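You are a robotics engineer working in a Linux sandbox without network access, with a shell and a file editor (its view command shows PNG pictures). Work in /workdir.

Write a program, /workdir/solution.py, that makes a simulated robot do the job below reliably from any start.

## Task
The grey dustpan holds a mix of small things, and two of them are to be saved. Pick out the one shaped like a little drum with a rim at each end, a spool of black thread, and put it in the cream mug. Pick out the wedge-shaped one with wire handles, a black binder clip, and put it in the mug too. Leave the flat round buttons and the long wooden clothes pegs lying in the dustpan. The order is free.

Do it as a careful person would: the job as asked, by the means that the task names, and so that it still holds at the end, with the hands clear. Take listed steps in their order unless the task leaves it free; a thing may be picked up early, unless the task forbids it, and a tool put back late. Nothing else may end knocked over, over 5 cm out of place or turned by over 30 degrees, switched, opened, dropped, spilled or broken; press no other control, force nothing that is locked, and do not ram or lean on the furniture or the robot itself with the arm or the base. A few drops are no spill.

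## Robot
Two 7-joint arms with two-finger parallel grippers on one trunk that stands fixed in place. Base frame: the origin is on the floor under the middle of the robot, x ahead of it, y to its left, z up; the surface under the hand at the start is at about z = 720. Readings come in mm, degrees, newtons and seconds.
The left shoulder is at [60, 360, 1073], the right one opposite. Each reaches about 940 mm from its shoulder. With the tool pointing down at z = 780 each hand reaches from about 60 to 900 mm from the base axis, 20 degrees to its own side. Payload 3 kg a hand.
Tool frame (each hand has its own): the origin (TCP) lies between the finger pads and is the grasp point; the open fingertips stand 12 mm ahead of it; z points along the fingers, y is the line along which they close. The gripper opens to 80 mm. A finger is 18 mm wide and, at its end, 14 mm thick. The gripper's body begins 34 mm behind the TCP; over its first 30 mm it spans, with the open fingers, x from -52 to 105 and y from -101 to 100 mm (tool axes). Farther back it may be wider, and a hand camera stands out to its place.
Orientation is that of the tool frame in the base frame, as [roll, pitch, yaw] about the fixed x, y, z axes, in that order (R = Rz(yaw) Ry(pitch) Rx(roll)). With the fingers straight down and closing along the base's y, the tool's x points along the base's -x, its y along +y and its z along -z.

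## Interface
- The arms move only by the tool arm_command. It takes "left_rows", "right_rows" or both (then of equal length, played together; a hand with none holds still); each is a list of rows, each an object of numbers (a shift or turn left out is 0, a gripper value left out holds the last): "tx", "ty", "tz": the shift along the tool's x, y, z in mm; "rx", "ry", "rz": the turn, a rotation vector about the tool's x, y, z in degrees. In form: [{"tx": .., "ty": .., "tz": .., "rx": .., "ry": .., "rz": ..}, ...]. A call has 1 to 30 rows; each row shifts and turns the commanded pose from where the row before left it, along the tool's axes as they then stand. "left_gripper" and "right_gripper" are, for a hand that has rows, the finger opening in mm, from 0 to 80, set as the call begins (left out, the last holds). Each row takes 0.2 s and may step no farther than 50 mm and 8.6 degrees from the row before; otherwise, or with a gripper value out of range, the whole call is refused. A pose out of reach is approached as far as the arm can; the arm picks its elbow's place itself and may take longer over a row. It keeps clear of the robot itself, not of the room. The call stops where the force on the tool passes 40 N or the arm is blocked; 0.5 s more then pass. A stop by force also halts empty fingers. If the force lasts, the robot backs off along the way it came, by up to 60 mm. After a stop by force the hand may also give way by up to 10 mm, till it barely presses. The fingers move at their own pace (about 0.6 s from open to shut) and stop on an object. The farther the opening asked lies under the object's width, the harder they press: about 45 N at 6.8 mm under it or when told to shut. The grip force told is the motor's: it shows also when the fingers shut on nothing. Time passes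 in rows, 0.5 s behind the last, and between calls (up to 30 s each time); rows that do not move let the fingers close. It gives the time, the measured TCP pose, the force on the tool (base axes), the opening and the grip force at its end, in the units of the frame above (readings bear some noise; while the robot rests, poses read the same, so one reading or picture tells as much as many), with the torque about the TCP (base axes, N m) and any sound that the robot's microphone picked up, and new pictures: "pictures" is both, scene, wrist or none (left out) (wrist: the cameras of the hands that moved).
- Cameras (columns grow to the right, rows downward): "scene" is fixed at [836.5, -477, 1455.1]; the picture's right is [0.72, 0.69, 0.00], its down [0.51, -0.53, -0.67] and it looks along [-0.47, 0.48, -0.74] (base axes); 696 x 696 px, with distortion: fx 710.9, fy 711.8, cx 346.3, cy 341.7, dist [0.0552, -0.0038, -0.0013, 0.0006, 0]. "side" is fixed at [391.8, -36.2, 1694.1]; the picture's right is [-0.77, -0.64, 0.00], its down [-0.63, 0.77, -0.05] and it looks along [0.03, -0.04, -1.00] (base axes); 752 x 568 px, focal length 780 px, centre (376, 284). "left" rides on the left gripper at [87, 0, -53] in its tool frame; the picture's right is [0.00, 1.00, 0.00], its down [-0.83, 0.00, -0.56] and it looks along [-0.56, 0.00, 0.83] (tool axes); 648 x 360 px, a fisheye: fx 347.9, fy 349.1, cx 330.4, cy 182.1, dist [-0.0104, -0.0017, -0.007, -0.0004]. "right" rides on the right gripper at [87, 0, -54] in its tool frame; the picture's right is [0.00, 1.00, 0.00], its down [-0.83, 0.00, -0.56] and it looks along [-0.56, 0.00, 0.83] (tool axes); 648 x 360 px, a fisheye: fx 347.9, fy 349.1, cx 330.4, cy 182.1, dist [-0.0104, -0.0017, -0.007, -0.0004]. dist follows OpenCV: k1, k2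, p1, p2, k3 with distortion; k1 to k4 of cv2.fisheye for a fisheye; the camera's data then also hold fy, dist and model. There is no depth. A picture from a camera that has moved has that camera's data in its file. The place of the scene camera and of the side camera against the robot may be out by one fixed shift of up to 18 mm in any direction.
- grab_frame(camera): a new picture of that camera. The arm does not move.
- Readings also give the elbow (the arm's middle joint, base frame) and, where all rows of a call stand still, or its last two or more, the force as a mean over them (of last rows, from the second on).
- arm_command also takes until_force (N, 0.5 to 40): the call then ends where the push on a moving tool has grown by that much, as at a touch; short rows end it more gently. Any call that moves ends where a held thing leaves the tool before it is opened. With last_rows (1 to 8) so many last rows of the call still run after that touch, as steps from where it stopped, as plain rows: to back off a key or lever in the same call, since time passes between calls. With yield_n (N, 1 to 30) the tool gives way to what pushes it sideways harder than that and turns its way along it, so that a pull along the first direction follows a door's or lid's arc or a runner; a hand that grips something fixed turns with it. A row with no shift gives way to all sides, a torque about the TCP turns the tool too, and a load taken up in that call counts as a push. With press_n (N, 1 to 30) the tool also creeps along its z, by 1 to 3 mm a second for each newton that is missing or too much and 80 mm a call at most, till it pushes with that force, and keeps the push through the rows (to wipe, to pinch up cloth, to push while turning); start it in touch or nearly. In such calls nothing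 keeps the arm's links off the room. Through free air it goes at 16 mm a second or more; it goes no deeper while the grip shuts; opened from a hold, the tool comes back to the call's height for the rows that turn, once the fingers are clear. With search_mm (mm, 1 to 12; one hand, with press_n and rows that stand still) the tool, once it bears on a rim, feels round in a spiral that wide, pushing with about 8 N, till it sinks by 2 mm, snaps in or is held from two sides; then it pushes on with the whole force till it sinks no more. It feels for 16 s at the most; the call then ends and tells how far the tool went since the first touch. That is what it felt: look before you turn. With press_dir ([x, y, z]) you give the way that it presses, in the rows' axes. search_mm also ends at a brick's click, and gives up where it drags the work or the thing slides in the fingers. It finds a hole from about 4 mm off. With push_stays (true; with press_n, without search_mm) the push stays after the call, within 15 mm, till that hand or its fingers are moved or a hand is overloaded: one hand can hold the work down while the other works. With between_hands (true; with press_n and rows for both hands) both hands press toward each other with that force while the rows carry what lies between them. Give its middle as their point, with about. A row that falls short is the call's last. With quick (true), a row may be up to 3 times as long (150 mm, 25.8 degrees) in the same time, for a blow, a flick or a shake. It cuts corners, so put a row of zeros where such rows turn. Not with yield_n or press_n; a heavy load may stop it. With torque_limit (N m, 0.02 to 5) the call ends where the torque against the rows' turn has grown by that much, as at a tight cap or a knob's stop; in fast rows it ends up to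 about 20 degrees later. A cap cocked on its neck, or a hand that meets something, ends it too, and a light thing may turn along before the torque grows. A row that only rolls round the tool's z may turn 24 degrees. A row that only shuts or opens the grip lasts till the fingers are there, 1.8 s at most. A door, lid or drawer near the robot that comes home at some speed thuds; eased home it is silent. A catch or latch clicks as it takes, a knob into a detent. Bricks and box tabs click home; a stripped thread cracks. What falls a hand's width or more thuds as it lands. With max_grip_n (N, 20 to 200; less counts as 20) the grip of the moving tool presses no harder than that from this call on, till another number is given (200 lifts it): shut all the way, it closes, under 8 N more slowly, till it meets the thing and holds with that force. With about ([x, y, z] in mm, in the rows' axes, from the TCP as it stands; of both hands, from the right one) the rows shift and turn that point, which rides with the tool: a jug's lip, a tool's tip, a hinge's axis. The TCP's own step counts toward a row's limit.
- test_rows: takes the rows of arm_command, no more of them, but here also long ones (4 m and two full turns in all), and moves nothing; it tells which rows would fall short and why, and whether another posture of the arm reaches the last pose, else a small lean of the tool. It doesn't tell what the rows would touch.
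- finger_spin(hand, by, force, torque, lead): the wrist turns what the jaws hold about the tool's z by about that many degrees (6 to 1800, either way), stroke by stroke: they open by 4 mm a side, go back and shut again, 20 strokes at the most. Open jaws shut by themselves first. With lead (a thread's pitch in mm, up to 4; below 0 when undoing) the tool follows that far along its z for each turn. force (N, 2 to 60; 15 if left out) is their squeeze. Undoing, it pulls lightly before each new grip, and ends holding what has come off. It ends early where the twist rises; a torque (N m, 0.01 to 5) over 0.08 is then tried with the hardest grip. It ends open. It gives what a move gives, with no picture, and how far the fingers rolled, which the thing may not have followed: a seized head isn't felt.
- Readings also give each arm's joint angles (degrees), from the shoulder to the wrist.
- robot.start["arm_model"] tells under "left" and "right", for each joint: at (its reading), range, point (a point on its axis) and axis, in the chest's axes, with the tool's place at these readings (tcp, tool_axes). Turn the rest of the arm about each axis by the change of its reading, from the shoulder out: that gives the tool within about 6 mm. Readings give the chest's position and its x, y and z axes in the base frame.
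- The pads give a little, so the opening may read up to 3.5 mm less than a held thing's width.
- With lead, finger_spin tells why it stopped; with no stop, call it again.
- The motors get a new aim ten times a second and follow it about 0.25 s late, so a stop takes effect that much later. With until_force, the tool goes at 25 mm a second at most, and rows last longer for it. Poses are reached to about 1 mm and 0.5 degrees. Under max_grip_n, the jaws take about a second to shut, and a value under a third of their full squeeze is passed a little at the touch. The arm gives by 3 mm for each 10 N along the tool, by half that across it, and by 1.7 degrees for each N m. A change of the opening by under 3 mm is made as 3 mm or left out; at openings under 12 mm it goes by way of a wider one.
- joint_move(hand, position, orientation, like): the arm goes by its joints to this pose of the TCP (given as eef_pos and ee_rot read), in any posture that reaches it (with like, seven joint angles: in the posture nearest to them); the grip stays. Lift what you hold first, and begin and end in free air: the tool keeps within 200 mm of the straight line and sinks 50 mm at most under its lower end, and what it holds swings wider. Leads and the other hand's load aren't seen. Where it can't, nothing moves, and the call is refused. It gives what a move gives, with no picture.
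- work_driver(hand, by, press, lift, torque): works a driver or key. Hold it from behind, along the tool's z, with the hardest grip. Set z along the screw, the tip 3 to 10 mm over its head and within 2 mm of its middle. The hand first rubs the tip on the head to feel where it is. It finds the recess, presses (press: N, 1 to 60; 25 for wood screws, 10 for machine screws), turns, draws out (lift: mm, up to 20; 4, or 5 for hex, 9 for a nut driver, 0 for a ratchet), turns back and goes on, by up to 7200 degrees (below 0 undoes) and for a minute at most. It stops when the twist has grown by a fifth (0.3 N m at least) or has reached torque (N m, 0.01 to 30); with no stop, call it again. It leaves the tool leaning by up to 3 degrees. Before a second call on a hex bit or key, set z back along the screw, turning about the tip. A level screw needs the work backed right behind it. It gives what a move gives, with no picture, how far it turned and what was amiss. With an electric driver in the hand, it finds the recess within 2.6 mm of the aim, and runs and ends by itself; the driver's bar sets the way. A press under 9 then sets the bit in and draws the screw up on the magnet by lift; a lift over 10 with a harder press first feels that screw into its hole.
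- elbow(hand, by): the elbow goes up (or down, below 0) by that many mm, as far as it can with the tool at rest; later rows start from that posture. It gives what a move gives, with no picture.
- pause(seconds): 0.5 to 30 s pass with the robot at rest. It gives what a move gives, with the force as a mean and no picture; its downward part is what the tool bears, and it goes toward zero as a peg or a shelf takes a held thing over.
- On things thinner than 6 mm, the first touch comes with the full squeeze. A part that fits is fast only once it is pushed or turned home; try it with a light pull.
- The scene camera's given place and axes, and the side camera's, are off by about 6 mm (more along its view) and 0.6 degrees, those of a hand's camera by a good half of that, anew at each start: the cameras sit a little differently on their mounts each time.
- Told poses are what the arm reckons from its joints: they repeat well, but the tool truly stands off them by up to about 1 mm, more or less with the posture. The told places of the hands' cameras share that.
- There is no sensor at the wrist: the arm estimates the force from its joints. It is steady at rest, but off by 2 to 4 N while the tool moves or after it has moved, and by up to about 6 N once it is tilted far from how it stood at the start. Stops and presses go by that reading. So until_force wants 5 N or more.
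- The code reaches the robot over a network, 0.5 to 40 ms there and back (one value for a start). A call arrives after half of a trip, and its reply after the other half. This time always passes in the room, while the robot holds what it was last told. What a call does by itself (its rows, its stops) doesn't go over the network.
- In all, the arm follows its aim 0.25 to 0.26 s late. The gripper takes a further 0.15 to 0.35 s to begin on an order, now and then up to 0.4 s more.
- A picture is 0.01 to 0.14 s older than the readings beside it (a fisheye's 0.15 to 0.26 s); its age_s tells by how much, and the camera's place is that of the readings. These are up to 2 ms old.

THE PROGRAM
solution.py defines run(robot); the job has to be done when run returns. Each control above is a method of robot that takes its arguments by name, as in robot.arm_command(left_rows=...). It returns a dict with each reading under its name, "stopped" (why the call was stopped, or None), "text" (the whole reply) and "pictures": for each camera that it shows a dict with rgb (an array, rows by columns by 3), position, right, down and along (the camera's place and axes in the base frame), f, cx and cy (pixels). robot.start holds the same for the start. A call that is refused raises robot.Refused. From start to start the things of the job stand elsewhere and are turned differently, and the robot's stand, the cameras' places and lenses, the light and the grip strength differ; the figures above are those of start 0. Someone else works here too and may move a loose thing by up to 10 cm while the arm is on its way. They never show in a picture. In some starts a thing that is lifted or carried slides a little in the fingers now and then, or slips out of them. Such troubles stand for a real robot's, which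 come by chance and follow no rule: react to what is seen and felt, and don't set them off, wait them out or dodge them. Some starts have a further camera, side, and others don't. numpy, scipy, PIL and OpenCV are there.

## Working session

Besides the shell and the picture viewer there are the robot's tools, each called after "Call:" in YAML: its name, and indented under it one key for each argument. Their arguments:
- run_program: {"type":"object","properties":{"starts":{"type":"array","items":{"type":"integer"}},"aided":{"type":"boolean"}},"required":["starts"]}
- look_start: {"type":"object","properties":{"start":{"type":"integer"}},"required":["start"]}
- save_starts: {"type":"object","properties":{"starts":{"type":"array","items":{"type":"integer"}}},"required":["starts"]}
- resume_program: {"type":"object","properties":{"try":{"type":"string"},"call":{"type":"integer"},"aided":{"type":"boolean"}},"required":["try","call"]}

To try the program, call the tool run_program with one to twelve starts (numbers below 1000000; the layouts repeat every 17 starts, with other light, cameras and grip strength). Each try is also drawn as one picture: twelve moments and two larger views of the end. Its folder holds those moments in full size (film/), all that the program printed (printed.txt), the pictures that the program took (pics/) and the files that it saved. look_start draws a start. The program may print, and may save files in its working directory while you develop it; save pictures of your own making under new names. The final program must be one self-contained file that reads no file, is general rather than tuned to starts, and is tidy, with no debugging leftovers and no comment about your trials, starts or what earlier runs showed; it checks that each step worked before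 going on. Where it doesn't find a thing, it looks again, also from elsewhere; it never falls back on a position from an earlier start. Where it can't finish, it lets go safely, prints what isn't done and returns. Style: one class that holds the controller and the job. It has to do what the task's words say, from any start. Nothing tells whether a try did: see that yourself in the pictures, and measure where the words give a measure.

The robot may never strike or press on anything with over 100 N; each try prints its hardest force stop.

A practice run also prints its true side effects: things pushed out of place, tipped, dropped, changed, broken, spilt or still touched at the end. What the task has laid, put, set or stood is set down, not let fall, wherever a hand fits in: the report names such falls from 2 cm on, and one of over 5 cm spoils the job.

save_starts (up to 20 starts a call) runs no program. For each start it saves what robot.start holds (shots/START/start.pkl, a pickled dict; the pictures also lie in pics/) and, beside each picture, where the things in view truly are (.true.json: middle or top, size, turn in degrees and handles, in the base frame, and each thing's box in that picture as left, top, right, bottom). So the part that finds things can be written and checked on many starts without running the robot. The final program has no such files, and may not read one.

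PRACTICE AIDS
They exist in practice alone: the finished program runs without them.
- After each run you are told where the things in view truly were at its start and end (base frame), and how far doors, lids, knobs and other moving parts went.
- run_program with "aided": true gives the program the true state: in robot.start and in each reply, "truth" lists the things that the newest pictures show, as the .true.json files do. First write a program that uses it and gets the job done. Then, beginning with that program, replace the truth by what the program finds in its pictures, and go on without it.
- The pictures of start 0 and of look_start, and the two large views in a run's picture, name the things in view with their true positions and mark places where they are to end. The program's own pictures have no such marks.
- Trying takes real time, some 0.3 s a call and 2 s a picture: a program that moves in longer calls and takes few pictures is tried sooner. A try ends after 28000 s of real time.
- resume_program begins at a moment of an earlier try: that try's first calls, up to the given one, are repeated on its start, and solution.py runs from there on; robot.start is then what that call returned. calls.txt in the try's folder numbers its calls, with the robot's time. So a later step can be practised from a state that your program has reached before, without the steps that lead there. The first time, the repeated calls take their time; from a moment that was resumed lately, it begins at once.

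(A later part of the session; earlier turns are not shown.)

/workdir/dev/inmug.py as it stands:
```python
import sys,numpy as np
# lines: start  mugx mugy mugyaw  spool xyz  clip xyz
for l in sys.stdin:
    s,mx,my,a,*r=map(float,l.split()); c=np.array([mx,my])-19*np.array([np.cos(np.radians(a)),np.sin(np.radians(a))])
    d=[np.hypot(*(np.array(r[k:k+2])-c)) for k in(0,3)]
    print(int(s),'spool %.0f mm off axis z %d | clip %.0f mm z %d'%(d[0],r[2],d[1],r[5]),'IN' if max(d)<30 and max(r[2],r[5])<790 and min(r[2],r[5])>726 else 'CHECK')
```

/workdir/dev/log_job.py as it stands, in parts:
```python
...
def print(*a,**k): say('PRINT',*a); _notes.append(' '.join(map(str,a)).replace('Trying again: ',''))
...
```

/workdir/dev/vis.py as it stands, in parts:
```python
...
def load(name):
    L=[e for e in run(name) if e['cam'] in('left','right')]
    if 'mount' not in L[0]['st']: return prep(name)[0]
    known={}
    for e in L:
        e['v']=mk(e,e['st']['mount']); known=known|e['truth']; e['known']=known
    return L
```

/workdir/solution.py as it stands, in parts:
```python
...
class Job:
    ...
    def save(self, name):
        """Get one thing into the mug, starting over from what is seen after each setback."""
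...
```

Call:
run_program:
  starts: [72000,72001,72002,72003,72004,72005,72006,72007,72008,72009,72010,72011]

```text
start 72000: the program ran to its end; ended at 141 s after 53 calls; force stops 0; side effects: none; picture: runs/027_start72000/film.png
truly, at the start (base frame, mm): thread spool middle [590.0, 60.0, 745.0], turned 90.0 degrees; mug middle [554.0, -229.0, 767.0], turned 141.0 degrees; binder clip middle [650.0, 140.0, 732.0], turned 90.0 degrees; clothes peg middle [580.0, 181.0, 729.0], turned 90.0 degrees; button middle [580.0, 130.0, 726.0], turned 90.0 degrees; dustpan middle [658.0, 100.0, 752.0], turned -180.0 degrees; button middle [650.0, 80.0, 725.0], turned 90.0 degrees; marker pen middle [400.0, -290.0, 729.0], turned 102.0 degrees; button middle [570.0, 10.0, 726.0], turned 90.0 degrees; tape dispenser middle [390.0, -100.0, 756.0], turned 82.0 degrees; clothes peg middle [660.0, 20.0, 728.0], turned 90.0 degrees
truly, at the end (base frame, mm): thread spool middle [558.0, -237.0, 748.0], turned 26.0 degrees; mug middle [554.0, -229.0, 767.0], turned 141.0 degrees; binder clip middle [568.0, -242.0, 735.0], turned 28.0 degrees; marker pen middle [400.0, -290.0, 729.0], turned 102.0 degrees
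truly, parts that move: M pouch zip pull turns from 0 (shut) to 175 (open) degrees: -0 at the start, -0 to -0 on the way, -0 at the end; M pouch zip slider slides from 191 (shut) to 0 (open) mm: 0 at the start, 0 to 0 on the way, 0 at the end
The spool and the binder clip are in the mug.

start 72001: the program ran to its end; ended at 130 s after 51 calls; force stops 0; side effects: none; picture: runs/027_start72001/film.png
truly, at the start (base frame, mm): thread spool middle [540.0, 60.0, 745.0], turned 90.0 degrees; mug middle [600.0, -212.0, 767.0], turned 5.0 degrees; binder clip middle [600.0, 140.0, 732.0], turned 90.0 degrees; clothes peg middle [530.0, 181.0, 729.0], turned 90.0 degrees; button middle [530.0, 130.0, 726.0], turned 90.0 degrees; dustpan middle [608.0, 100.0, 752.0], turned -180.0 degrees; button middle [600.0, 80.0, 725.0], turned 90.0 degrees; button middle [520.0, 10.0, 726.0], turned 90.0 degrees; clothes peg middle [610.0, 20.0, 728.0], turned 90.0 degrees
truly, at the end (base frame, mm): thread spool middle [571.0, -221.0, 742.0], turned 31.0 degrees; mug middle [600.0, -212.0, 767.0], turned 5.0 degrees; binder clip middle [578.0, -214.0, 735.0], turned 114.0 degrees; marker pen middle [350.0, -290.0, 729.0], turned 102.0 degrees; clothes peg middle [530.0, 181.0, 729.0], turned 90.0 degrees
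truly, parts that move: M pouch zip pull turns from 0 (shut) to 175 (open) degrees: -0 at the start, -0 to -0 on the way, -0 at the end; M pouch zip slider slides from 191 (shut) to 0 (open) mm: 0 at the start, 0 to 0 on the way, 0 at the end; L pouch zip slider slides from 191 (shut) to 0 (open) mm: 0 at the start, 0 to 0 on the way, 0 at the end
The spool and the binder clip are in the mug.

start 72002: the program ran to its end; ended at 141 s after 53 calls; force stops 0; side effects: none; picture: runs/027_start72002/film.png
truly, at the start (base frame, mm): thread spool middle [590.0, 110.0, 745.0], turned 90.0 degrees; mug middle [606.0, -232.0, 767.0], turned -60.0 degrees; binder clip middle [650.0, 190.0, 732.0], turned 90.0 degrees; clothes peg middle [580.0, 231.0, 729.0], turned 90.0 degrees; button middle [580.0, 180.0, 726.0], turned 90.0 degrees; dustpan middle [658.0, 150.0, 752.0], turned 180.0 degrees; button middle [650.0, 130.0, 725.0], turned 90.0 degrees; marker pen middle [400.0, -240.0, 729.0], turned 102.0 degrees; clothes peg middle [660.0, 70.0, 728.0], turned 90.0 degrees; tape dispenser middle [390.0, -50.0, 756.0], turned 82.0 degrees; button middle [570.0, 60.0, 726.0], turned 90.0 degrees
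truly, at the end (base frame, mm): thread spool middle [586.0, -202.0, 754.0], turned 98.0 degrees; mug middle [606.0, -231.0, 767.0], turned -60.0 degrees; binder clip middle [592.0, -213.0, 735.0], turned 48.0 degrees; marker pen middle [400.0, -240.0, 729.0], turned 102.0 degrees; clothes peg middle [580.0, 231.0, 729.0], turned 90.0 degrees
truly, parts that move: M pouch zip pull turns from 0 (shut) to 175 (open) degrees: -0 at the start, -0 to -0 on the way, -0 at the end; M pouch zip slider slides from 191 (shut) to 0 (open) mm: 0 at the start, 0 to 0 on the way, 0 at the end; L pouch zip pull turns from 0 (shut) to 175 (open) degrees: -0 at the start, -0 to -0 on the way, -0 at the end; L pouch zip slider slides from 191 (shut) to 0 (open) mm: 0 at the start, 0 to 0 on the way, 0 at the end
The spool and the binder clip are in the mug.

start 72003: the program ran to its end; ended at 130 s after 51 calls; force stops 0; side effects: none; picture: runs/027_start72003/film.png
truly, at the start (base frame, mm): thread spool middle [540.0, 60.0, 745.0], turned 90.0 degrees; mug middle [612.0, -240.0, 767.0], turned -1.0 degrees; binder clip middle [600.0, 140.0, 732.0], turned 90.0 degrees; clothes peg middle [530.0, 181.0, 729.0], turned 90.0 degrees; dustpan middle [608.0, 100.0, 752.0], turned 180.0 degrees; button middle [530.0, 130.0, 726.0], turned 90.0 degrees; button middle [600.0, 80.0, 725.0], turned 90.0 degrees; clothes peg middle [610.0, 20.0, 728.0], turned 90.0 degrees; button middle [520.0, 10.0, 726.0], turned 90.0 degrees; marker pen middle [350.0, -290.0, 729.0], turned 102.0 degrees; tape dispenser middle [340.0, -100.0, 756.0], turned 82.0 degrees
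truly, at the end (base frame, mm): thread spool middle [580.0, -245.0, 754.0], turned 65.0 degrees; mug middle [612.0, -240.0, 767.0], turned -1.0 degrees; binder clip middle [596.0, -240.0, 735.0], turned 101.0 degrees; marker pen middle [350.0, -290.0, 729.0], turned 102.0 degrees; clothes peg middle [530.0, 181.0, 729.0], turned 90.0 degrees
truly, parts that move: M pouch zip pull turns from 0 (shut) to 175 (open) degrees: -0 at the start, -0 to -0 on the way, -0 at the end; M pouch zip slider slides from 191 (shut) to 0 (open) mm: 0 at the start, 0 to 0 on the way, 0 at the end
The spool and the binder clip are in the mug.

start 72004: the program ran to its end; ended at 131 s after 51 calls; force stops 0; side effects: none; picture: runs/027_start72004/film.png
truly, at the start (base frame, mm): thread spool middle [590.0, 60.0, 745.0], turned 90.0 degrees; mug middle [653.0, -279.0, 767.0], turned 35.0 degrees; binder clip middle [650.0, 140.0, 732.0], turned 90.0 degrees; clothes peg middle [580.0, 181.0, 729.0], turned 90.0 degrees; button middle [580.0, 130.0, 726.0], turned 90.0 degrees; dustpan middle [658.0, 100.0, 752.0], turned 180.0 degrees; button middle [650.0, 80.0, 725.0], turned 90.0 degrees; button middle [570.0, 10.0, 726.0], turned 90.0 degrees; clothes peg middle [660.0, 20.0, 728.0], turned 90.0 degrees; marker pen middle [400.0, -290.0, 729.0], turned 102.0 degrees; tape dispenser middle [390.0, -100.0, 756.0], turned 82.0 degrees
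truly, at the end (base frame, mm): thread spool middle [625.0, -287.0, 754.0], turned 54.0 degrees; mug middle [652.0, -279.0, 767.0], turned 35.0 degrees; binder clip middle [639.0, -286.0, 735.0], turned 85.0 degrees; marker pen middle [400.0, -290.0, 729.0], turned 102.0 degrees
truly, parts that move: M pouch zip pull turns from 0 (shut) to 175 (open) degrees: -0 at the start, -0 to -0 on the way, -0 at the end; M pouch zip slider slides from 191 (shut) to 0 (open) mm: 0 at the start, 0 to 0 on the way, 0 at the end; L pouch zip slider slides from 191 (shut) to 0 (open) mm: 0 at the start, 0 to 0 on the way, 0 at the end
The spool and the binder clip are in the mug.

start 72005: the program ran to its end; ended at 216 s after 78 calls; force stops 0; side effects: none; picture: runs/027_start72005/film.png
truly, at the start (base frame, mm): thread spool middle [590.0, 110.0, 745.0], turned 90.0 degrees; mug middle [628.0, -225.0, 767.0], turned 144.0 degrees; binder clip middle [650.0, 190.0, 732.0], turned 90.0 degrees; clothes peg middle [580.0, 231.0, 729.0], turned 90.0 degrees; button middle [580.0, 180.0, 726.0], turned 90.0 degrees; dustpan middle [658.0, 150.0, 752.0], turned -180.0 degrees; tape dispenser middle [390.0, -50.0, 756.0], turned 82.0 degrees; button middle [570.0, 60.0, 726.0], turned 90.0 degrees; marker pen middle [400.0, -240.0, 729.0], turned 102.0 degrees; button middle [650.0, 130.0, 725.0], turned 90.0 degrees; clothes peg middle [660.0, 70.0, 728.0], turned 90.0 degrees
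truly, at the end (base frame, mm): thread spool middle [653.0, -231.0, 741.0], turned -163.0 degrees; mug middle [628.0, -225.0, 767.0], turned 144.0 degrees; binder clip middle [640.0, -233.0, 735.0], turned -70.0 degrees; marker pen middle [400.0, -240.0, 729.0], turned 102.0 degrees; clothes peg middle [580.0, 231.0, 729.0], turned 90.0 degrees
truly, parts that move: M pouch zip pull turns from 0 (shut) to 175 (open) degrees: -0 at the start, -0 to -0 on the way, -0 at the end; M pouch zip slider slides from 191 (shut) to 0 (open) mm: 0 at the start, 0 to 0 on the way, 0 at the end; L pouch zip pull turns from 0 (shut) to 175 (open) degrees: -0 at the start, -0 to -0 on the way, -0 at the end
The spool and the binder clip are in the mug.

start 72006: the program ran to its end; ended at 141 s after 53 calls; force stops 0; side effects: none; picture: runs/027_start72006/film.png
truly, at the start (base frame, mm): thread spool middle [590.0, 60.0, 745.0], turned 90.0 degrees; mug middle [629.0, -104.0, 767.0], turned -99.0 degrees; binder clip middle [650.0, 140.0, 732.0], turned 90.0 degrees; clothes peg middle [580.0, 181.0, 729.0], turned 90.0 degrees; marker pen middle [400.0, -290.0, 729.0], turned 102.0 degrees; button middle [580.0, 130.0, 726.0], turned 90.0 degrees; tape dispenser middle [390.0, -100.0, 756.0], turned 82.0 degrees; dustpan middle [658.0, 100.0, 752.0], turned -180.0 degrees; button middle [570.0, 10.0, 726.0], turned 90.0 degrees; clothes peg middle [660.0, 20.0, 728.0], turned 90.0 degrees; button middle [650.0, 80.0, 725.0], turned 90.0 degrees
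truly, at the end (base frame, mm): thread spool middle [622.0, -72.0, 753.0], turned 45.0 degrees; mug middle [629.0, -104.0, 767.0], turned -99.0 degrees; binder clip middle [634.0, -88.0, 735.0], turned 51.0 degrees; marker pen middle [400.0, -290.0, 729.0], turned 102.0 degrees
truly, parts that move: M pouch zip pull turns from 0 (shut) to 175 (open) degrees: -0 at the start, -0 to -0 on the way, -0 at the end; M pouch zip slider slides from 191 (shut) to 0 (open) mm: 0 at the start, 0 to 0 on the way, 0 at the end
The spool and the binder clip are in the mug.

start 72007: the program ran to its end; ended at 302 s after 98 calls; force stops 0; side effects: none; picture: runs/027_start72007/film.png
truly, at the start (base frame, mm): thread spool middle [590.0, 10.0, 745.0], turned 90.0 degrees; mug middle [679.0, -244.0, 767.0], turned 53.0 degrees; binder clip middle [650.0, 90.0, 732.0], turned 90.0 degrees; marker pen middle [400.0, -340.0, 729.0], turned 102.0 degrees; tape dispenser middle [390.0, -150.0, 756.0], turned 82.0 degrees; clothes peg middle [580.0, 131.0, 729.0], turned 90.0 degrees; button middle [580.0, 80.0, 726.0], turned 90.0 degrees; button middle [570.0, -40.0, 726.0], turned 90.0 degrees; dustpan middle [658.0, 50.0, 752.0], turned -180.0 degrees
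truly, at the end (base frame, mm): thread spool middle [651.0, -252.0, 755.0], turned 52.0 degrees; mug middle [679.0, -244.0, 767.0], turned 53.0 degrees; binder clip middle [665.0, -263.0, 735.0], turned 108.0 degrees; marker pen middle [400.0, -340.0, 729.0], turned 102.0 degrees; tape dispenser middle [390.0, -150.0, 756.0], turned 82.0 degrees
truly, parts that move: M pouch zip pull turns from 0 (shut) to 175 (open) degrees: -0 at the start, -0 to -0 on the way, -0 at the end; M pouch zip slider slides from 191 (shut) to 0 (open) mm: 0 at the start, 0 to 0 on the way, 0 at the end; L pouch zip pull turns from 0 (shut) to 175 (open) degrees: -0 at the start, -0 to -0 on the way, -0 at the end; L pouch zip slider slides from 191 (shut) to 0 (open) mm: 0 at the start, 0 to 0 on the way, 0 at the end
Trying again: the binder clip slipped out of the fingers.
Trying again: the binder clip slipped out of the fingers.
The spool and the binder clip are in the mug.

start 72008: the program ran to its end; ended at 218 s after 80 calls; force stops 0; side effects: none; picture: runs/027_start72008/film.png
truly, at the start (base frame, mm): thread spool middle [590.0, 110.0, 745.0], turned 90.0 degrees; mug middle [738.0, -144.0, 767.0], turned -58.0 degrees; binder clip middle [650.0, 190.0, 732.0], turned 90.0 degrees; clothes peg middle [580.0, 231.0, 729.0], turned 90.0 degrees; button middle [580.0, 180.0, 726.0], turned 90.0 degrees; marker pen middle [400.0, -240.0, 729.0], turned 102.0 degrees; dustpan middle [658.0, 150.0, 752.0], turned -180.0 degrees; button middle [650.0, 130.0, 725.0], turned 90.0 degrees; tape dispenser middle [390.0, -50.0, 756.0], turned 82.0 degrees; clothes peg middle [660.0, 70.0, 728.0], turned 90.0 degrees
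truly, at the end (base frame, mm): thread spool middle [740.0, -124.0, 741.0], turned 23.0 degrees; mug middle [738.0, -144.0, 767.0], turned -58.0 degrees; binder clip middle [728.0, -132.0, 735.0], turned -76.0 degrees; marker pen middle [400.0, -240.0, 729.0], turned 102.0 degrees; clothes peg middle [580.0, 231.0, 729.0], turned 90.0 degrees
truly, parts that move: M pouch zip pull turns from 0 (shut) to 175 (open) degrees: -0 at the start, -0 to -0 on the way, -0 at the end; M pouch zip slider slides from 191 (shut) to 0 (open) mm: 0 at the start, 0 to 0 on the way, 0 at the end; L pouch zip pull turns from 0 (shut) to 175 (open) degrees: -0 at the start, -0 to -0 on the way, -0 at the end; L pouch zip slider slides from 191 (shut) to 0 (open) mm: 0 at the start, 0 to 0 on the way, 0 at the end
The spool and the binder clip are in the mug.

start 72009: the program ran to its end; ended at 242 s after 85 calls; force stops 0; side effects: none; picture: runs/027_start72009/film.png
truly, at the start (base frame, mm): thread spool middle [590.0, 110.0, 745.0], turned 90.0 degrees; mug middle [605.0, -155.0, 767.0], turned 102.0 degrees; binder clip middle [650.0, 190.0, 732.0], turned 90.0 degrees; clothes peg middle [580.0, 231.0, 729.0], turned 90.0 degrees; button middle [580.0, 180.0, 726.0], turned 90.0 degrees; dustpan middle [658.0, 150.0, 752.0], turned -180.0 degrees; button middle [650.0, 130.0, 725.0], turned 90.0 degrees; clothes peg middle [660.0, 70.0, 728.0], turned 90.0 degrees; button middle [570.0, 60.0, 726.0], turned 90.0 degrees; marker pen middle [400.0, -240.0, 729.0], turned 102.0 degrees
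truly, at the end (base frame, mm): thread spool middle [599.0, -158.0, 754.0], turned 78.0 degrees; mug middle [605.0, -155.0, 767.0], turned 102.0 degrees; binder clip middle [605.0, -169.0, 735.0], turned 44.0 degrees; marker pen middle [400.0, -240.0, 729.0], turned 102.0 degrees; clothes peg middle [580.0, 231.0, 729.0], turned 90.0 degrees
truly, parts that move: M pouch zip pull turns from 0 (shut) to 175 (open) degrees: -0 at the start, -0 to -0 on the way, -0 at the end; M pouch zip slider slides from 191 (shut) to 0 (open) mm: 0 at the start, 0 to 0 on the way, 0 at the end; L pouch zip pull turns from 0 (shut) to 175 (open) degrees: -0 at the start, -0 to -0 on the way, -0 at the end; L pouch zip slider slides from 191 (shut) to 0 (open) mm: 0 at the start, 0 to 0 on the way, 0 at the end
Trying again: the binder clip seems to have moved.
The spool and the binder clip are in the mug.

start 72010: the program ran to its end; ended at 192 s after 67 calls; force stops 0; side effects: none; picture: runs/027_start72010/film.png
truly, at the start (base frame, mm): thread spool middle [590.0, 10.0, 745.0], turned 90.0 degrees; mug middle [738.0, -180.0, 767.0], turned 30.0 degrees; binder clip middle [650.0, 90.0, 732.0], turned 90.0 degrees; clothes peg middle [580.0, 131.0, 729.0], turned 90.0 degrees; button middle [580.0, 80.0, 726.0], turned 90.0 degrees; dustpan middle [658.0, 50.0, 752.0], turned -180.0 degrees; button middle [650.0, 30.0, 725.0], turned 90.0 degrees; button middle [570.0, -40.0, 726.0], turned 90.0 degrees; clothes peg middle [660.0, -30.0, 728.0], turned 90.0 degrees
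truly, at the end (base frame, mm): thread spool middle [722.0, -192.0, 750.0], turned 21.0 degrees; mug middle [738.0, -180.0, 767.0], turned 29.0 degrees; binder clip middle [722.0, -183.0, 735.0], turned 14.0 degrees; marker pen middle [400.0, -340.0, 729.0], turned 102.0 degrees; tape dispenser middle [390.0, -150.0, 756.0], turned 82.0 degrees
truly, parts that move: M pouch zip pull turns from 0 (shut) to 175 (open) degrees: -0 at the start, -0 to -0 on the way, -0 at the end; M pouch zip slider slides from 191 (shut) to 0 (open) mm: 0 at the start, 0 to 0 on the way, 0 at the end; L pouch zip pull turns from 0 (shut) to 175 (open) degrees: -0 at the start, -0 to -0 on the way, -0 at the end; L pouch zip slider slides from 191 (shut) to 0 (open) mm: 0 at the start, 0 to 0 on the way, 0 at the end
Trying again: the binder clip seems to have moved.
The spool and the binder clip are in the mug.

start 72011: the program ran to its end; ended at 141 s after 53 calls; force stops 0; side effects: none; picture: runs/027_start72011/film.png
truly, at the start (base frame, mm): thread spool middle [590.0, 110.0, 745.0], turned 90.0 degrees; mug middle [638.0, -209.0, 767.0], turned -170.0 degrees; binder clip middle [650.0, 190.0, 732.0], turned 90.0 degrees; clothes peg middle [580.0, 231.0, 729.0], turned 90.0 degrees; button middle [580.0, 180.0, 726.0], turned 90.0 degrees; dustpan middle [658.0, 150.0, 752.0], turned -180.0 degrees; tape dispenser middle [390.0, -50.0, 756.0], turned 82.0 degrees; marker pen middle [400.0, -240.0, 729.0], turned 102.0 degrees; button middle [650.0, 130.0, 725.0], turned 90.0 degrees; button middle [570.0, 60.0, 726.0], turned 90.0 degrees; clothes peg middle [660.0, 70.0, 728.0], turned 90.0 degrees
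truly, at the end (base frame, mm): thread spool middle [649.0, -197.0, 741.0], turned -40.0 degrees; mug middle [638.0, -209.0, 767.0], turned -170.0 degrees; binder clip middle [654.0, -209.0, 735.0], turned 54.0 degrees; marker pen middle [400.0, -240.0, 729.0], turned 102.0 degrees; clothes peg middle [580.0, 231.0, 729.0], turned 90.0 degrees
truly, parts that move: M pouch zip pull turns from 0 (shut) to 175 (open) degrees: -0 at the start, -0 to -0 on the way, -0 at the end; M pouch zip slider slides from 191 (shut) to 0 (open) mm: 0 at the start, 0 to 0 on the way, 0 at the end; L pouch zip pull turns from 0 (shut) to 175 (open) degrees: -0 at the start, -0 to -0 on the way, -0 at the end; L pouch zip slider slides from 191 (shut) to 0 (open) mm: 0 at the start, 0 to 0 on the way, 0 at the end
The spool and the binder clip are in the mug.
```

```bash
cd /workdir; python3 dev/inmug.py <<'E'
5112 679 -245 53 652 -257 754 669 -265 735
5116 638 -209 -170 643 -205 741 658 -204 735
72000 554 -229 141 558 -237 748 568 -242 735
72001 600 -212 5 571 -221 742 578 -214 735
72002 606 -231 -60 586 -202 754 592 -213 735
72003 612 -240 -1 580 -245 754 596 -240 735
72004 652 -279 35 625 -287 754 639 -286 735
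72005 628 -225 144 653 -231 741 640 -233 735
72006 629 -104 -99 622 -72 753 634 -88 735
72007 679 -244 53 651 -252 755 665 -263 735
72008 738 -144 -58 740 -124 741 728 -132 735
72009 605 -155 102 599 -158 754 605 -169 735
72010 738 -180 29 722 -192 750 722 -183 735
72011 638 -209 -170 649 -197 741 654 -209 735
E
```

```text
5112 spool 16 mm off axis z 754 | clip 5 mm z 735 IN
5116 spool 14 mm off axis z 741 | clip 2 mm z 735 IN
72000 spool 11 mm off axis z 748 | clip 1 mm z 735 IN
72001 spool 12 mm off axis z 742 | clip 3 mm z 735 IN
72002 spool 16 mm off axis z 754 | clip 5 mm z 735 IN
72003 spool 14 mm off axis z 754 | clip 3 mm z 735 IN
72004 spool 12 mm off axis z 754 | clip 5 mm z 735 IN
72005 spool 11 mm off axis z 741 | clip 5 mm z 735 IN
72006 spool 17 mm off axis z 753 | clip 3 mm z 735 IN
72007 spool 18 mm off axis z 755 | clip 5 mm z 735 IN
72008 spool 13 mm off axis z 741 | clip 4 mm z 735 IN
72009 spool 18 mm off axis z 754 | clip 6 mm z 735 IN
72010 spool 3 mm off axis z 750 | clip 6 mm z 735 IN
72011 spool 12 mm off axis z 741 | clip 4 mm z 735 IN
```

View /workdir/runs/027_start72007/film.png

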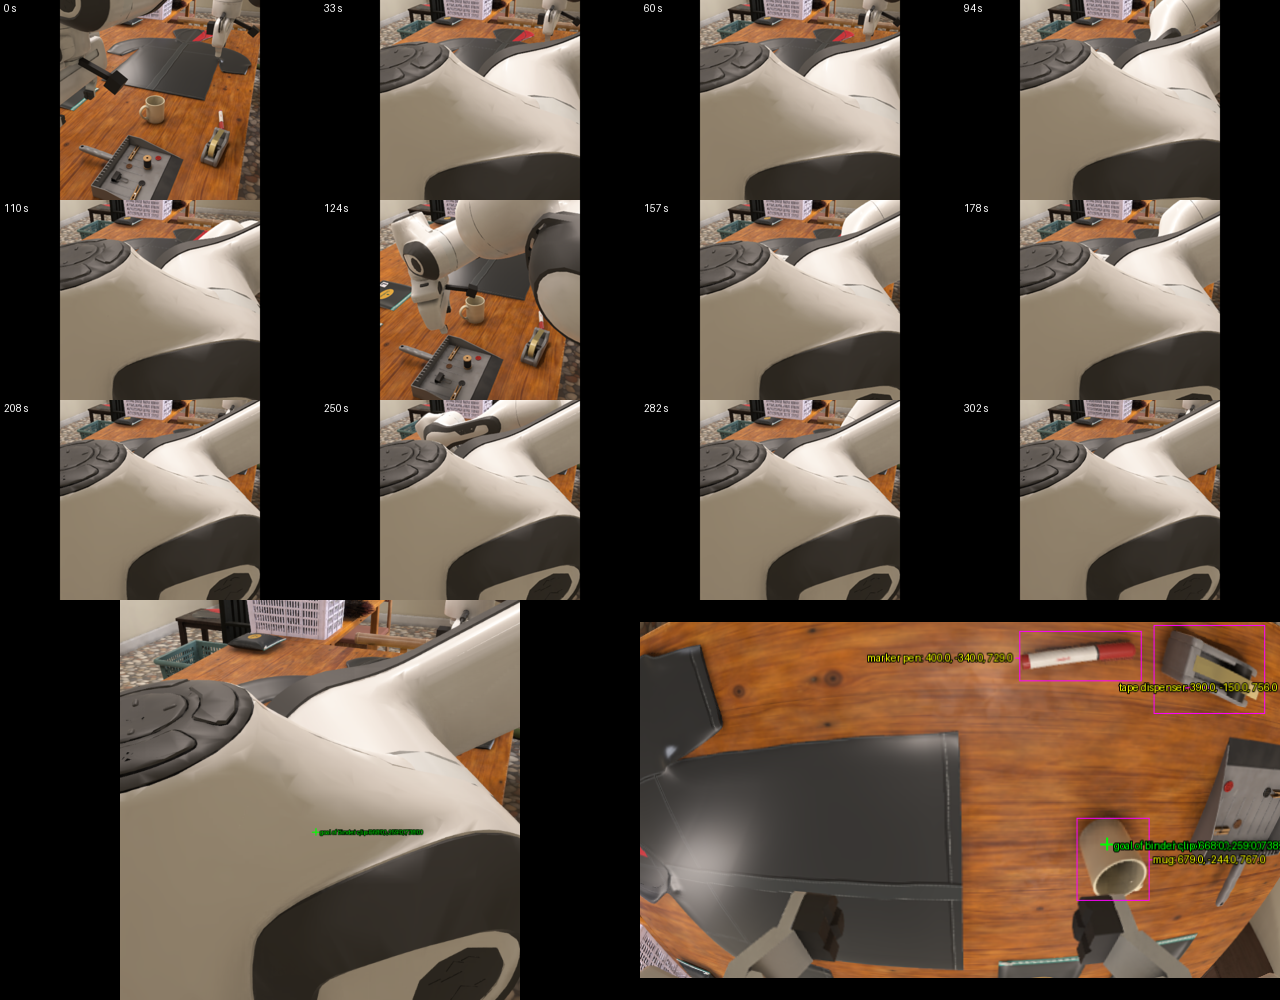

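Call:
run_program:
  starts: [72012,72013,72014,72015,72016,83001,83003,83005,83007,83009,83011,83013]

```text
start 72012: the program ran to its end; ended at 242 s after 84 calls; force stops 0; side effects: none; picture: runs/028_start72012/film.png
truly, at the start (base frame, mm): thread spool middle [540.0, 60.0, 745.0], turned 90.0 degrees; mug middle [543.0, -269.0, 767.0], turned -12.0 degrees; binder clip middle [600.0, 140.0, 732.0], turned 90.0 degrees; clothes peg middle [530.0, 181.0, 729.0], turned 90.0 degrees; button middle [530.0, 130.0, 726.0], turned 90.0 degrees; dustpan middle [608.0, 100.0, 752.0], turned -180.0 degrees; button middle [600.0, 80.0, 725.0], turned 90.0 degrees; marker pen middle [350.0, -290.0, 729.0], turned 102.0 degrees; button middle [520.0, 10.0, 726.0], turned 90.0 degrees; tape dispenser middle [340.0, -100.0, 756.0], turned 82.0 degrees; clothes peg middle [610.0, 20.0, 728.0], turned 90.0 degrees
truly, at the end (base frame, mm): thread spool middle [516.0, -260.0, 742.0], turned -14.0 degrees; mug middle [542.0, -269.0, 767.0], turned -12.0 degrees; binder clip middle [525.0, -264.0, 735.0], turned 90.0 degrees; marker pen middle [350.0, -290.0, 729.0], turned 102.0 degrees; clothes peg middle [530.0, 181.0, 729.0], turned 90.0 degrees
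truly, parts that move: M pouch zip pull turns from 0 (shut) to 175 (open) degrees: -0 at the start, -0 to -0 on the way, -0 at the end; M pouch zip slider slides from 191 (shut) to 0 (open) mm: 0 at the start, 0 to 0 on the way, 0 at the end
Trying again: the binder clip seems to have moved.
The spool and the binder clip are in the mug.

start 72013: the program ran to its end; ended at 141 s after 53 calls; force stops 0; side effects: none; picture: runs/028_start72013/film.png
truly, at the start (base frame, mm): thread spool middle [590.0, 60.0, 745.0], turned 90.0 degrees; mug middle [614.0, -165.0, 767.0], turned -150.0 degrees; binder clip middle [650.0, 140.0, 732.0], turned 90.0 degrees; marker pen middle [400.0, -290.0, 729.0], turned 102.0 degrees; clothes peg middle [580.0, 181.0, 729.0], turned 90.0 degrees; tape dispenser middle [390.0, -100.0, 756.0], turned 82.0 degrees; button middle [570.0, 10.0, 726.0], turned 90.0 degrees; button middle [580.0, 130.0, 726.0], turned 90.0 degrees; dustpan middle [658.0, 100.0, 752.0], turned -180.0 degrees; clothes peg middle [660.0, 20.0, 728.0], turned 90.0 degrees; button middle [650.0, 80.0, 725.0], turned 90.0 degrees
truly, at the end (base frame, mm): thread spool middle [616.0, -147.0, 754.0], turned -74.0 degrees; mug middle [614.0, -165.0, 767.0], turned -150.0 degrees; binder clip middle [631.0, -154.0, 735.0], turned 54.0 degrees; marker pen middle [400.0, -290.0, 729.0], turned 102.0 degrees
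truly, parts that move: M pouch zip pull turns from 0 (shut) to 175 (open) degrees: -0 at the start, -0 to -0 on the way, -0 at the end; M pouch zip slider slides from 191 (shut) to 0 (open) mm: 0 at the start, 0 to 0 on the way, 0 at the end; L pouch zip pull turns from 0 (shut) to 175 (open) degrees: -0 at the start, -0 to -0 on the way, -0 at the end; L pouch zip slider slides from 191 (shut) to 0 (open) mm: 0 at the start, 0 to 0 on the way, 0 at the end
The spool and the binder clip are in the mug.

start 72014: the program ran to its end; ended at 132 s after 51 calls; force stops 0; side effects: none; picture: runs/028_start72014/film.png
truly, at the start (base frame, mm): thread spool middle [540.0, 60.0, 745.0], turned 90.0 degrees; mug middle [542.0, -227.0, 767.0], turned 65.0 degrees; binder clip middle [600.0, 140.0, 732.0], turned 90.0 degrees; clothes peg middle [530.0, 181.0, 729.0], turned 90.0 degrees; button middle [530.0, 130.0, 726.0], turned 90.0 degrees; dustpan middle [608.0, 100.0, 752.0], turned -180.0 degrees; marker pen middle [350.0, -290.0, 729.0], turned 102.0 degrees; tape dispenser middle [340.0, -100.0, 756.0], turned 82.0 degrees; button middle [520.0, 10.0, 726.0], turned 90.0 degrees; button middle [600.0, 80.0, 725.0], turned 90.0 degrees; clothes peg middle [610.0, 20.0, 728.0], turned 90.0 degrees
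truly, at the end (base frame, mm): thread spool middle [516.0, -246.0, 754.0], turned 71.0 degrees; mug middle [542.0, -227.0, 767.0], turned 65.0 degrees; binder clip middle [531.0, -243.0, 735.0], turned 104.0 degrees; marker pen middle [350.0, -290.0, 729.0], turned 102.0 degrees; clothes peg middle [530.0, 181.0, 729.0], turned 90.0 degrees
truly, parts that move: M pouch zip slider slides from 191 (shut) to 0 (open) mm: 0 at the start, 0 to 0 on the way, 0 at the end; M pouch zip pull turns from 0 (shut) to 175 (open) degrees: -0 at the start, -0 to -0 on the way, -0 at the end
The spool and the binder clip are in the mug.

start 72015: the program ran to its end; ended at 219 s after 80 calls; force stops 0; side effects: none; picture: runs/028_start72015/film.png
truly, at the start (base frame, mm): thread spool middle [590.0, 110.0, 745.0], turned 90.0 degrees; mug middle [690.0, -229.0, 767.0], turned -143.0 degrees; binder clip middle [650.0, 190.0, 732.0], turned 90.0 degrees; clothes peg middle [580.0, 231.0, 729.0], turned 90.0 degrees; button middle [580.0, 180.0, 726.0], turned 90.0 degrees; dustpan middle [658.0, 150.0, 752.0], turned -180.0 degrees; button middle [650.0, 130.0, 725.0], turned 90.0 degrees; marker pen middle [400.0, -240.0, 729.0], turned 102.0 degrees; clothes peg middle [660.0, 70.0, 728.0], turned 90.0 degrees; button middle [570.0, 60.0, 726.0], turned 90.0 degrees; tape dispenser middle [390.0, -50.0, 756.0], turned 82.0 degrees
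truly, at the end (base frame, mm): thread spool middle [702.0, -231.0, 747.0], turned 61.0 degrees; mug middle [690.0, -229.0, 767.0], turned -143.0 degrees; binder clip middle [709.0, -215.0, 735.0], turned -83.0 degrees; marker pen middle [400.0, -240.0, 729.0], turned 102.0 degrees; clothes peg middle [580.0, 231.0, 729.0], turned 90.0 degrees
truly, parts that move: M pouch zip pull turns from 0 (shut) to 175 (open) degrees: -0 at the start, -0 to -0 on the way, -0 at the end; M pouch zip slider slides from 191 (shut) to 0 (open) mm: 0 at the start, 0 to 0 on the way, 0 at the end; L pouch zip pull turns from 0 (shut) to 175 (open) degrees: -0 at the start, -0 to -0 on the way, -0 at the end; L pouch zip slider slides from 191 (shut) to 0 (open) mm: 0 at the start, 0 to 0 on the way, 0 at the end
The spool and the binder clip are in the mug.

start 72016: the program ran to its end; ended at 297 s after 100 calls; force stops 0; side effects: none; picture: runs/028_start72016/film.png
truly, at the start (base frame, mm): thread spool middle [540.0, 110.0, 745.0], turned 90.0 degrees; mug middle [750.0, -96.0, 767.0], turned 87.0 degrees; binder clip middle [600.0, 190.0, 732.0], turned 90.0 degrees; clothes peg middle [530.0, 231.0, 729.0], turned 90.0 degrees; button middle [530.0, 180.0, 726.0], turned 90.0 degrees; dustpan middle [608.0, 150.0, 752.0], turned -180.0 degrees; button middle [600.0, 130.0, 725.0], turned 90.0 degrees; button middle [520.0, 60.0, 726.0], turned 90.0 degrees; clothes peg middle [610.0, 70.0, 728.0], turned 90.0 degrees; marker pen middle [350.0, -240.0, 729.0], turned 102.0 degrees
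truly, at the end (base frame, mm): thread spool middle [740.0, -118.0, 748.0], turned 4.0 degrees; mug middle [750.0, -96.0, 767.0], turned 87.0 degrees; binder clip middle [750.0, -113.0, 735.0], turned 113.0 degrees; marker pen middle [350.0, -240.0, 729.0], turned 102.0 degrees; clothes peg middle [530.0, 231.0, 729.0], turned 90.0 degrees; button middle [530.0, 180.0, 726.0], turned 90.0 degrees
truly, parts that move: L pouch zip pull turns from 0 (shut) to 175 (open) degrees: -0 at the start, -0 to -0 on the way, -0 at the end; M pouch zip pull turns from 0 (shut) to 175 (open) degrees: -0 at the start, -0 to -0 on the way, -0 at the end; M pouch zip slider slides from 191 (shut) to 0 (open) mm: 0 at the start, 0 to 0 on the way, 0 at the end; L pouch zip slider slides from 191 (shut) to 0 (open) mm: 0 at the start, 0 to 0 on the way, 0 at the end
Trying again: the binder clip seems to have moved.
Trying again: the fingers met something beside the binder clip.
The spool and the binder clip are in the mug.

start 83001: the program ran to its end; ended at 188 s after 69 calls; force stops 0; side effects: none; picture: runs/028_start83001/film.png
truly, at the start (base frame, mm): thread spool middle [590.0, 110.0, 745.0], turned 90.0 degrees; mug middle [606.0, -232.0, 767.0], turned -60.0 degrees; binder clip middle [650.0, 190.0, 732.0], turned 90.0 degrees; button middle [580.0, 180.0, 726.0], turned 90.0 degrees; clothes peg middle [580.0, 231.0, 729.0], turned 90.0 degrees; dustpan middle [658.0, 150.0, 752.0], turned 180.0 degrees; button middle [570.0, 60.0, 726.0], turned 90.0 degrees; button middle [650.0, 130.0, 725.0], turned 90.0 degrees; clothes peg middle [660.0, 70.0, 728.0], turned 90.0 degrees; marker pen middle [400.0, -240.0, 729.0], turned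 102.0 degrees; tape dispenser middle [390.0, -50.0, 756.0], turned 82.0 degrees
truly, at the end (base frame, mm): thread spool middle [588.0, -214.0, 741.0], turned 134.0 degrees; mug middle [606.0, -231.0, 767.0], turned -60.0 degrees; binder clip middle [599.0, -217.0, 735.0], turned 39.0 degrees; marker pen middle [400.0, -240.0, 729.0], turned 102.0 degrees; clothes peg middle [580.0, 231.0, 729.0], turned 90.0 degrees
truly, parts that move: M pouch zip pull turns from 0 (shut) to 175 (open) degrees: -0 at the start, -0 to -0 on the way, -0 at the end; M pouch zip slider slides from 191 (shut) to 0 (open) mm: 0 at the start, 0 to 0 on the way, 0 at the end; L pouch zip pull turns from 0 (shut) to 175 (open) degrees: -0 at the start, -0 to -0 on the way, -0 at the end; L pouch zip slider slides from 191 (shut) to 0 (open) mm: 0 at the start, 0 to 0 on the way, 0 at the end
Trying again: the spool seems to have moved.
The spool and the binder clip are in the mug.

start 83003: the program ran to its end; ended at 134 s after 51 calls; force stops 0; side effects: none; picture: runs/028_start83003/film.png
truly, at the start (base frame, mm): thread spool middle [590.0, 60.0, 745.0], turned 90.0 degrees; mug middle [653.0, -279.0, 767.0], turned 35.0 degrees; binder clip middle [650.0, 140.0, 732.0], turned 90.0 degrees; clothes peg middle [580.0, 181.0, 729.0], turned 90.0 degrees; button middle [580.0, 130.0, 726.0], turned 90.0 degrees; dustpan middle [658.0, 100.0, 752.0], turned 180.0 degrees; button middle [650.0, 80.0, 725.0], turned 90.0 degrees; button middle [570.0, 10.0, 726.0], turned 90.0 degrees; marker pen middle [400.0, -290.0, 729.0], turned 102.0 degrees; clothes peg middle [660.0, 20.0, 728.0], turned 90.0 degrees
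truly, at the end (base frame, mm): thread spool middle [620.0, -285.0, 754.0], turned 47.0 degrees; mug middle [652.0, -279.0, 767.0], turned 35.0 degrees; binder clip middle [639.0, -286.0, 735.0], turned 91.0 degrees; marker pen middle [400.0, -290.0, 729.0], turned 102.0 degrees
truly, parts that move: M pouch zip pull turns from 0 (shut) to 175 (open) degrees: -0 at the start, -0 to -0 on the way, -0 at the end; M pouch zip slider slides from 191 (shut) to 0 (open) mm: 0 at the start, 0 to 0 on the way, 0 at the end; L pouch zip slider slides from 191 (shut) to 0 (open) mm: 0 at the start, 0 to 0 on the way, 0 at the end
The spool and the binder clip are in the mug.

start 83005: the program ran to its end; ended at 141 s after 53 calls; force stops 0; side effects: none; picture: runs/028_start83005/film.png
truly, at the start (base frame, mm): thread spool middle [590.0, 60.0, 745.0], turned 90.0 degrees; mug middle [629.0, -104.0, 767.0], turned -99.0 degrees; binder clip middle [650.0, 140.0, 732.0], turned 90.0 degrees; marker pen middle [400.0, -290.0, 729.0], turned 102.0 degrees; tape dispenser middle [390.0, -100.0, 756.0], turned 82.0 degrees; clothes peg middle [580.0, 181.0, 729.0], turned 90.0 degrees; button middle [570.0, 10.0, 726.0], turned 90.0 degrees; clothes peg middle [660.0, 20.0, 728.0], turned 90.0 degrees; button middle [580.0, 130.0, 726.0], turned 90.0 degrees
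truly, at the end (base frame, mm): thread spool middle [614.0, -82.0, 755.0], turned 72.0 degrees; mug middle [629.0, -104.0, 767.0], turned -99.0 degrees; binder clip middle [628.0, -83.0, 735.0], turned 50.0 degrees; marker pen middle [400.0, -290.0, 729.0], turned 102.0 degrees
truly, parts that move: M pouch zip pull turns from 0 (shut) to 175 (open) degrees: -0 at the start, -0 to -0 on the way, -0 at the end; M pouch zip slider slides from 191 (shut) to 0 (open) mm: 0 at the start, 0 to 0 on the way, 0 at the end
The spool and the binder clip are in the mug.

start 83007: the program ran to its end; ended at 218 s after 78 calls; force stops 0; side effects: none; picture: runs/028_start83007/film.png
truly, at the start (base frame, mm): thread spool middle [590.0, 110.0, 745.0], turned 90.0 degrees; mug middle [738.0, -144.0, 767.0], turned -58.0 degrees; binder clip middle [650.0, 190.0, 732.0], turned 90.0 degrees; clothes peg middle [580.0, 231.0, 729.0], turned 90.0 degrees; button middle [580.0, 180.0, 726.0], turned 90.0 degrees; dustpan middle [658.0, 150.0, 752.0], turned -180.0 degrees; marker pen middle [400.0, -240.0, 729.0], turned 102.0 degrees; button middle [650.0, 130.0, 725.0], turned 90.0 degrees; tape dispenser middle [390.0, -50.0, 756.0], turned 82.0 degrees; button middle [570.0, 60.0, 726.0], turned 90.0 degrees; clothes peg middle [660.0, 70.0, 728.0], turned 90.0 degrees
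truly, at the end (base frame, mm): thread spool middle [740.0, -125.0, 741.0], turned 14.0 degrees; mug middle [738.0, -144.0, 767.0], turned -58.0 degrees; binder clip middle [728.0, -121.0, 735.0], turned -70.0 degrees; marker pen middle [400.0, -240.0, 729.0], turned 102.0 degrees; clothes peg middle [580.0, 231.0, 729.0], turned 90.0 degrees
truly, parts that move: M pouch zip pull turns from 0 (shut) to 175 (open) degrees: -0 at the start, -0 to -0 on the way, -0 at the end; M pouch zip slider slides from 191 (shut) to 0 (open) mm: 0 at the start, 0 to 0 on the way, 0 at the end; L pouch zip pull turns from 0 (shut) to 175 (open) degrees: -0 at the start, -0 to -0 on the way, -0 at the end; L pouch zip slider slides from 191 (shut) to 0 (open) mm: 0 at the start, 0 to 0 on the way, 0 at the end
The spool and the binder clip are in the mug.

start 83009: the program ran to its end; ended at 196 s after 71 calls; force stops 0; side effects: none; picture: runs/028_start83009/film.png
truly, at the start (base frame, mm): thread spool middle [590.0, 10.0, 745.0], turned 90.0 degrees; mug middle [738.0, -180.0, 767.0], turned 30.0 degrees; binder clip middle [650.0, 90.0, 732.0], turned 90.0 degrees; clothes peg middle [580.0, 131.0, 729.0], turned 90.0 degrees; button middle [580.0, 80.0, 726.0], turned 90.0 degrees; dustpan middle [658.0, 50.0, 752.0], turned -180.0 degrees; marker pen middle [400.0, -340.0, 729.0], turned 102.0 degrees; button middle [650.0, 30.0, 725.0], turned 90.0 degrees
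truly, at the end (base frame, mm): thread spool middle [712.0, -196.0, 741.0], turned 32.0 degrees; mug middle [737.0, -180.0, 767.0], turned 29.0 degrees; binder clip middle [720.0, -187.0, 735.0], turned 110.0 degrees; marker pen middle [400.0, -340.0, 729.0], turned 102.0 degrees; tape dispenser middle [390.0, -150.0, 756.0], turned 82.0 degrees
truly, parts that move: M pouch zip pull turns from 0 (shut) to 175 (open) degrees: -0 at the start, -0 to -0 on the way, -0 at the end; M pouch zip slider slides from 191 (shut) to 0 (open) mm: 0 at the start, 0 to 0 on the way, 0 at the end; L pouch zip pull turns from 0 (shut) to 175 (open) degrees: -0 at the start, -0 to -0 on the way, -0 at the end; L pouch zip slider slides from 191 (shut) to 0 (open) mm: 0 at the start, 0 to 0 on the way, 0 at the end
Trying again: the binder clip slipped out of the fingers.
The spool and the binder clip are in the mug.

start 83011: the program ran to its end; ended at 132 s after 51 calls; force stops 0; side effects: none; picture: runs/028_start83011/film.png
truly, at the start (base frame, mm): thread spool middle [540.0, 60.0, 745.0], turned 90.0 degrees; mug middle [543.0, -269.0, 767.0], turned -12.0 degrees; binder clip middle [600.0, 140.0, 732.0], turned 90.0 degrees; clothes peg middle [530.0, 181.0, 729.0], turned 90.0 degrees; button middle [530.0, 130.0, 726.0], turned 90.0 degrees; dustpan middle [608.0, 100.0, 752.0], turned -180.0 degrees; button middle [600.0, 80.0, 725.0], turned 90.0 degrees; marker pen middle [350.0, -290.0, 729.0], turned 102.0 degrees; clothes peg middle [610.0, 20.0, 728.0], turned 90.0 degrees; tape dispenser middle [340.0, -100.0, 756.0], turned 82.0 degrees; button middle [520.0, 10.0, 726.0], turned 90.0 degrees
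truly, at the end (base frame, mm): thread spool middle [513.0, -269.0, 741.0], turned -164.0 degrees; mug middle [542.0, -270.0, 767.0], turned -12.0 degrees; binder clip middle [525.0, -272.0, 735.0], turned 107.0 degrees; marker pen middle [350.0, -290.0, 729.0], turned 102.0 degrees; clothes peg middle [530.0, 181.0, 729.0], turned 90.0 degrees
truly, parts that move: M pouch zip pull turns from 0 (shut) to 175 (open) degrees: -0 at the start, -0 to -0 on the way, -0 at the end; M pouch zip slider slides from 191 (shut) to 0 (open) mm: 0 at the start, 0 to 0 on the way, 0 at the end
The spool and the binder clip are in the mug.

start 83013: the program ran to its end; ended at 132 s after 51 calls; force stops 0; side effects: none; picture: runs/028_start83013/film.png
truly, at the start (base frame, mm): thread spool middle [540.0, 60.0, 745.0], turned 90.0 degrees; mug middle [542.0, -227.0, 767.0], turned 65.0 degrees; binder clip middle [600.0, 140.0, 732.0], turned 90.0 degrees; clothes peg middle [530.0, 181.0, 729.0], turned 90.0 degrees; button middle [530.0, 130.0, 726.0], turned 90.0 degrees; dustpan middle [608.0, 100.0, 752.0], turned -180.0 degrees; button middle [600.0, 80.0, 725.0], turned 90.0 degrees; clothes peg middle [610.0, 20.0, 728.0], turned 90.0 degrees; button middle [520.0, 10.0, 726.0], turned 90.0 degrees; marker pen middle [350.0, -290.0, 729.0], turned 102.0 degrees; tape dispenser middle [340.0, -100.0, 756.0], turned 82.0 degrees
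truly, at the end (base frame, mm): thread spool middle [522.0, -246.0, 741.0], turned 17.0 degrees; mug middle [542.0, -227.0, 767.0], turned 65.0 degrees; binder clip middle [533.0, -242.0, 735.0], turned 93.0 degrees; marker pen middle [350.0, -290.0, 729.0], turned 102.0 degrees; clothes peg middle [530.0, 181.0, 729.0], turned 90.0 degrees
truly, parts that move: M pouch zip pull turns from 0 (shut) to 175 (open) degrees: -0 at the start, -0 to -0 on the way, -0 at the end; M pouch zip slider slides from 191 (shut) to 0 (open) mm: 0 at the start, 0 to 0 on the way, 0 at the end
The spool and the binder clip are in the mug.
```

```bash
cd /workdir; python3 dev/inmug.py <<'E'
72012 542 -269 -12 516 -260 742 525 -264 735
72013 614 -165 -150 616 -147 754 631 -154 735
72014 542 -227 65 516 -246 754 531 -243 735
72015 690 -229 -143 702 -231 747 709 -215 735
72016 750 -96 87 740 -118 748 750 -113 735
83001 606 -231 -60 588 -214 741 599 -217 735
83003 652 -279 35 620 -285 754 639 -286 735
83005 629 -104 -99 614 -82 755 628 -83 735
83007 738 -144 -58 740 -125 741 728 -121 735
83009 737 -180 29 712 -196 741 720 -187 735
83011 542 -270 -12 513 -269 741 525 -272 735
83013 542 -227 65 522 -246 741 533 -242 735
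E
echo; cat runs/02[678]_*/printed.txt | sort | uniq -c
for m in slipped "fingers met" "seems to"; do echo "$m: $(grep -l "$m" runs/02[678]_*/printed.txt | sed 's/.*start//; s/\/.*//' | tr '\n' ' ')"; done
cmp solution.py runs/028_start83013/solution.py && echo "solution.py is the tried file"
grep -nE 'open\(|pickle|truth|import os|TODO|debug' solution.py; awk '{ if (length($0)>116) print FNR": "length($0)}' solution.py
python3 - <<'P'
from PIL import Image
import glob
# every hand view taken with the fingers near the pan, for the longer tries
import json,numpy as np
ims=[]
for s in ('027_start72009','028_start72012','028_start72016'):
    for f in sorted(glob.glob(f'runs/{s}/pics/*t.json')):
        if 'true' in f or '/000' in f: continue
        p=json.load(open(f))
        if p['position'][2]<860: ims.append(Image.open(f[:-4]+'png').resize((324,180))); print(s,f[-14:-5],end='; ')
    while len(ims)%5: ims.append(Image.new('RGB',(324,180)))
    print()
W=Image.new('RGB',(324*5,180*(len(ims)//5)))
for i,m in enumerate(ims): W.paste(m,(324*(i%5),180*(i//5)))
W.save('/tmp/m.png')
P
```

```text
72012 spool 9 mm off axis z 742 | clip 2 mm z 735 IN
72013 spool 17 mm off axis z 754 | clip 2 mm z 735 IN
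72014 spool 18 mm off axis z 754 | clip 3 mm z 735 IN
72015 spool 14 mm off axis z 747 | clip 5 mm z 735 IN
72016 spool 10 mm off axis z 748 | clip 2 mm z 735 IN
83001 spool 9 mm off axis z 741 | clip 4 mm z 735 IN
83003 spool 17 mm off axis z 754 | clip 5 mm z 735 IN
83005 spool 18 mm off axis z 755 | clip 5 mm z 735 IN
83007 spool 12 mm off axis z 741 | clip 7 mm z 735 IN
83009 spool 11 mm off axis z 741 | clip 2 mm z 735 IN
83011 spool 11 mm off axis z 741 | clip 6 mm z 735 IN
83013 spool 12 mm off axis z 741 | clip 2 mm z 735 IN

     26 The spool and the binder clip are in the mug.
      5 Trying again: the binder clip seems to have moved.
      4 Trying again: the binder clip slipped out of the fingers.
      1 Trying again: the fingers met something beside the binder clip.
      1 Trying again: the spool seems to have moved.
slipped: 5112 72007 83009 
fingers met: 72016 
seems to: 5116 72009 72010 72012 72016 83001 
solution.py is the tried file
027_start72009 /027_left; 027_start72009 /045_left; 027_start72009 /068_left; 027_start72009 093_right; 
028_start72012 025_right; 028_start72012 /045_left; 028_start72012 069_right; 028_start72012 092_right; 
028_start72016 025_right; 028_start72016 /045_left; 028_start72016 /065_left; 028_start72016 087_right; 028_start72016 110_right; 
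```

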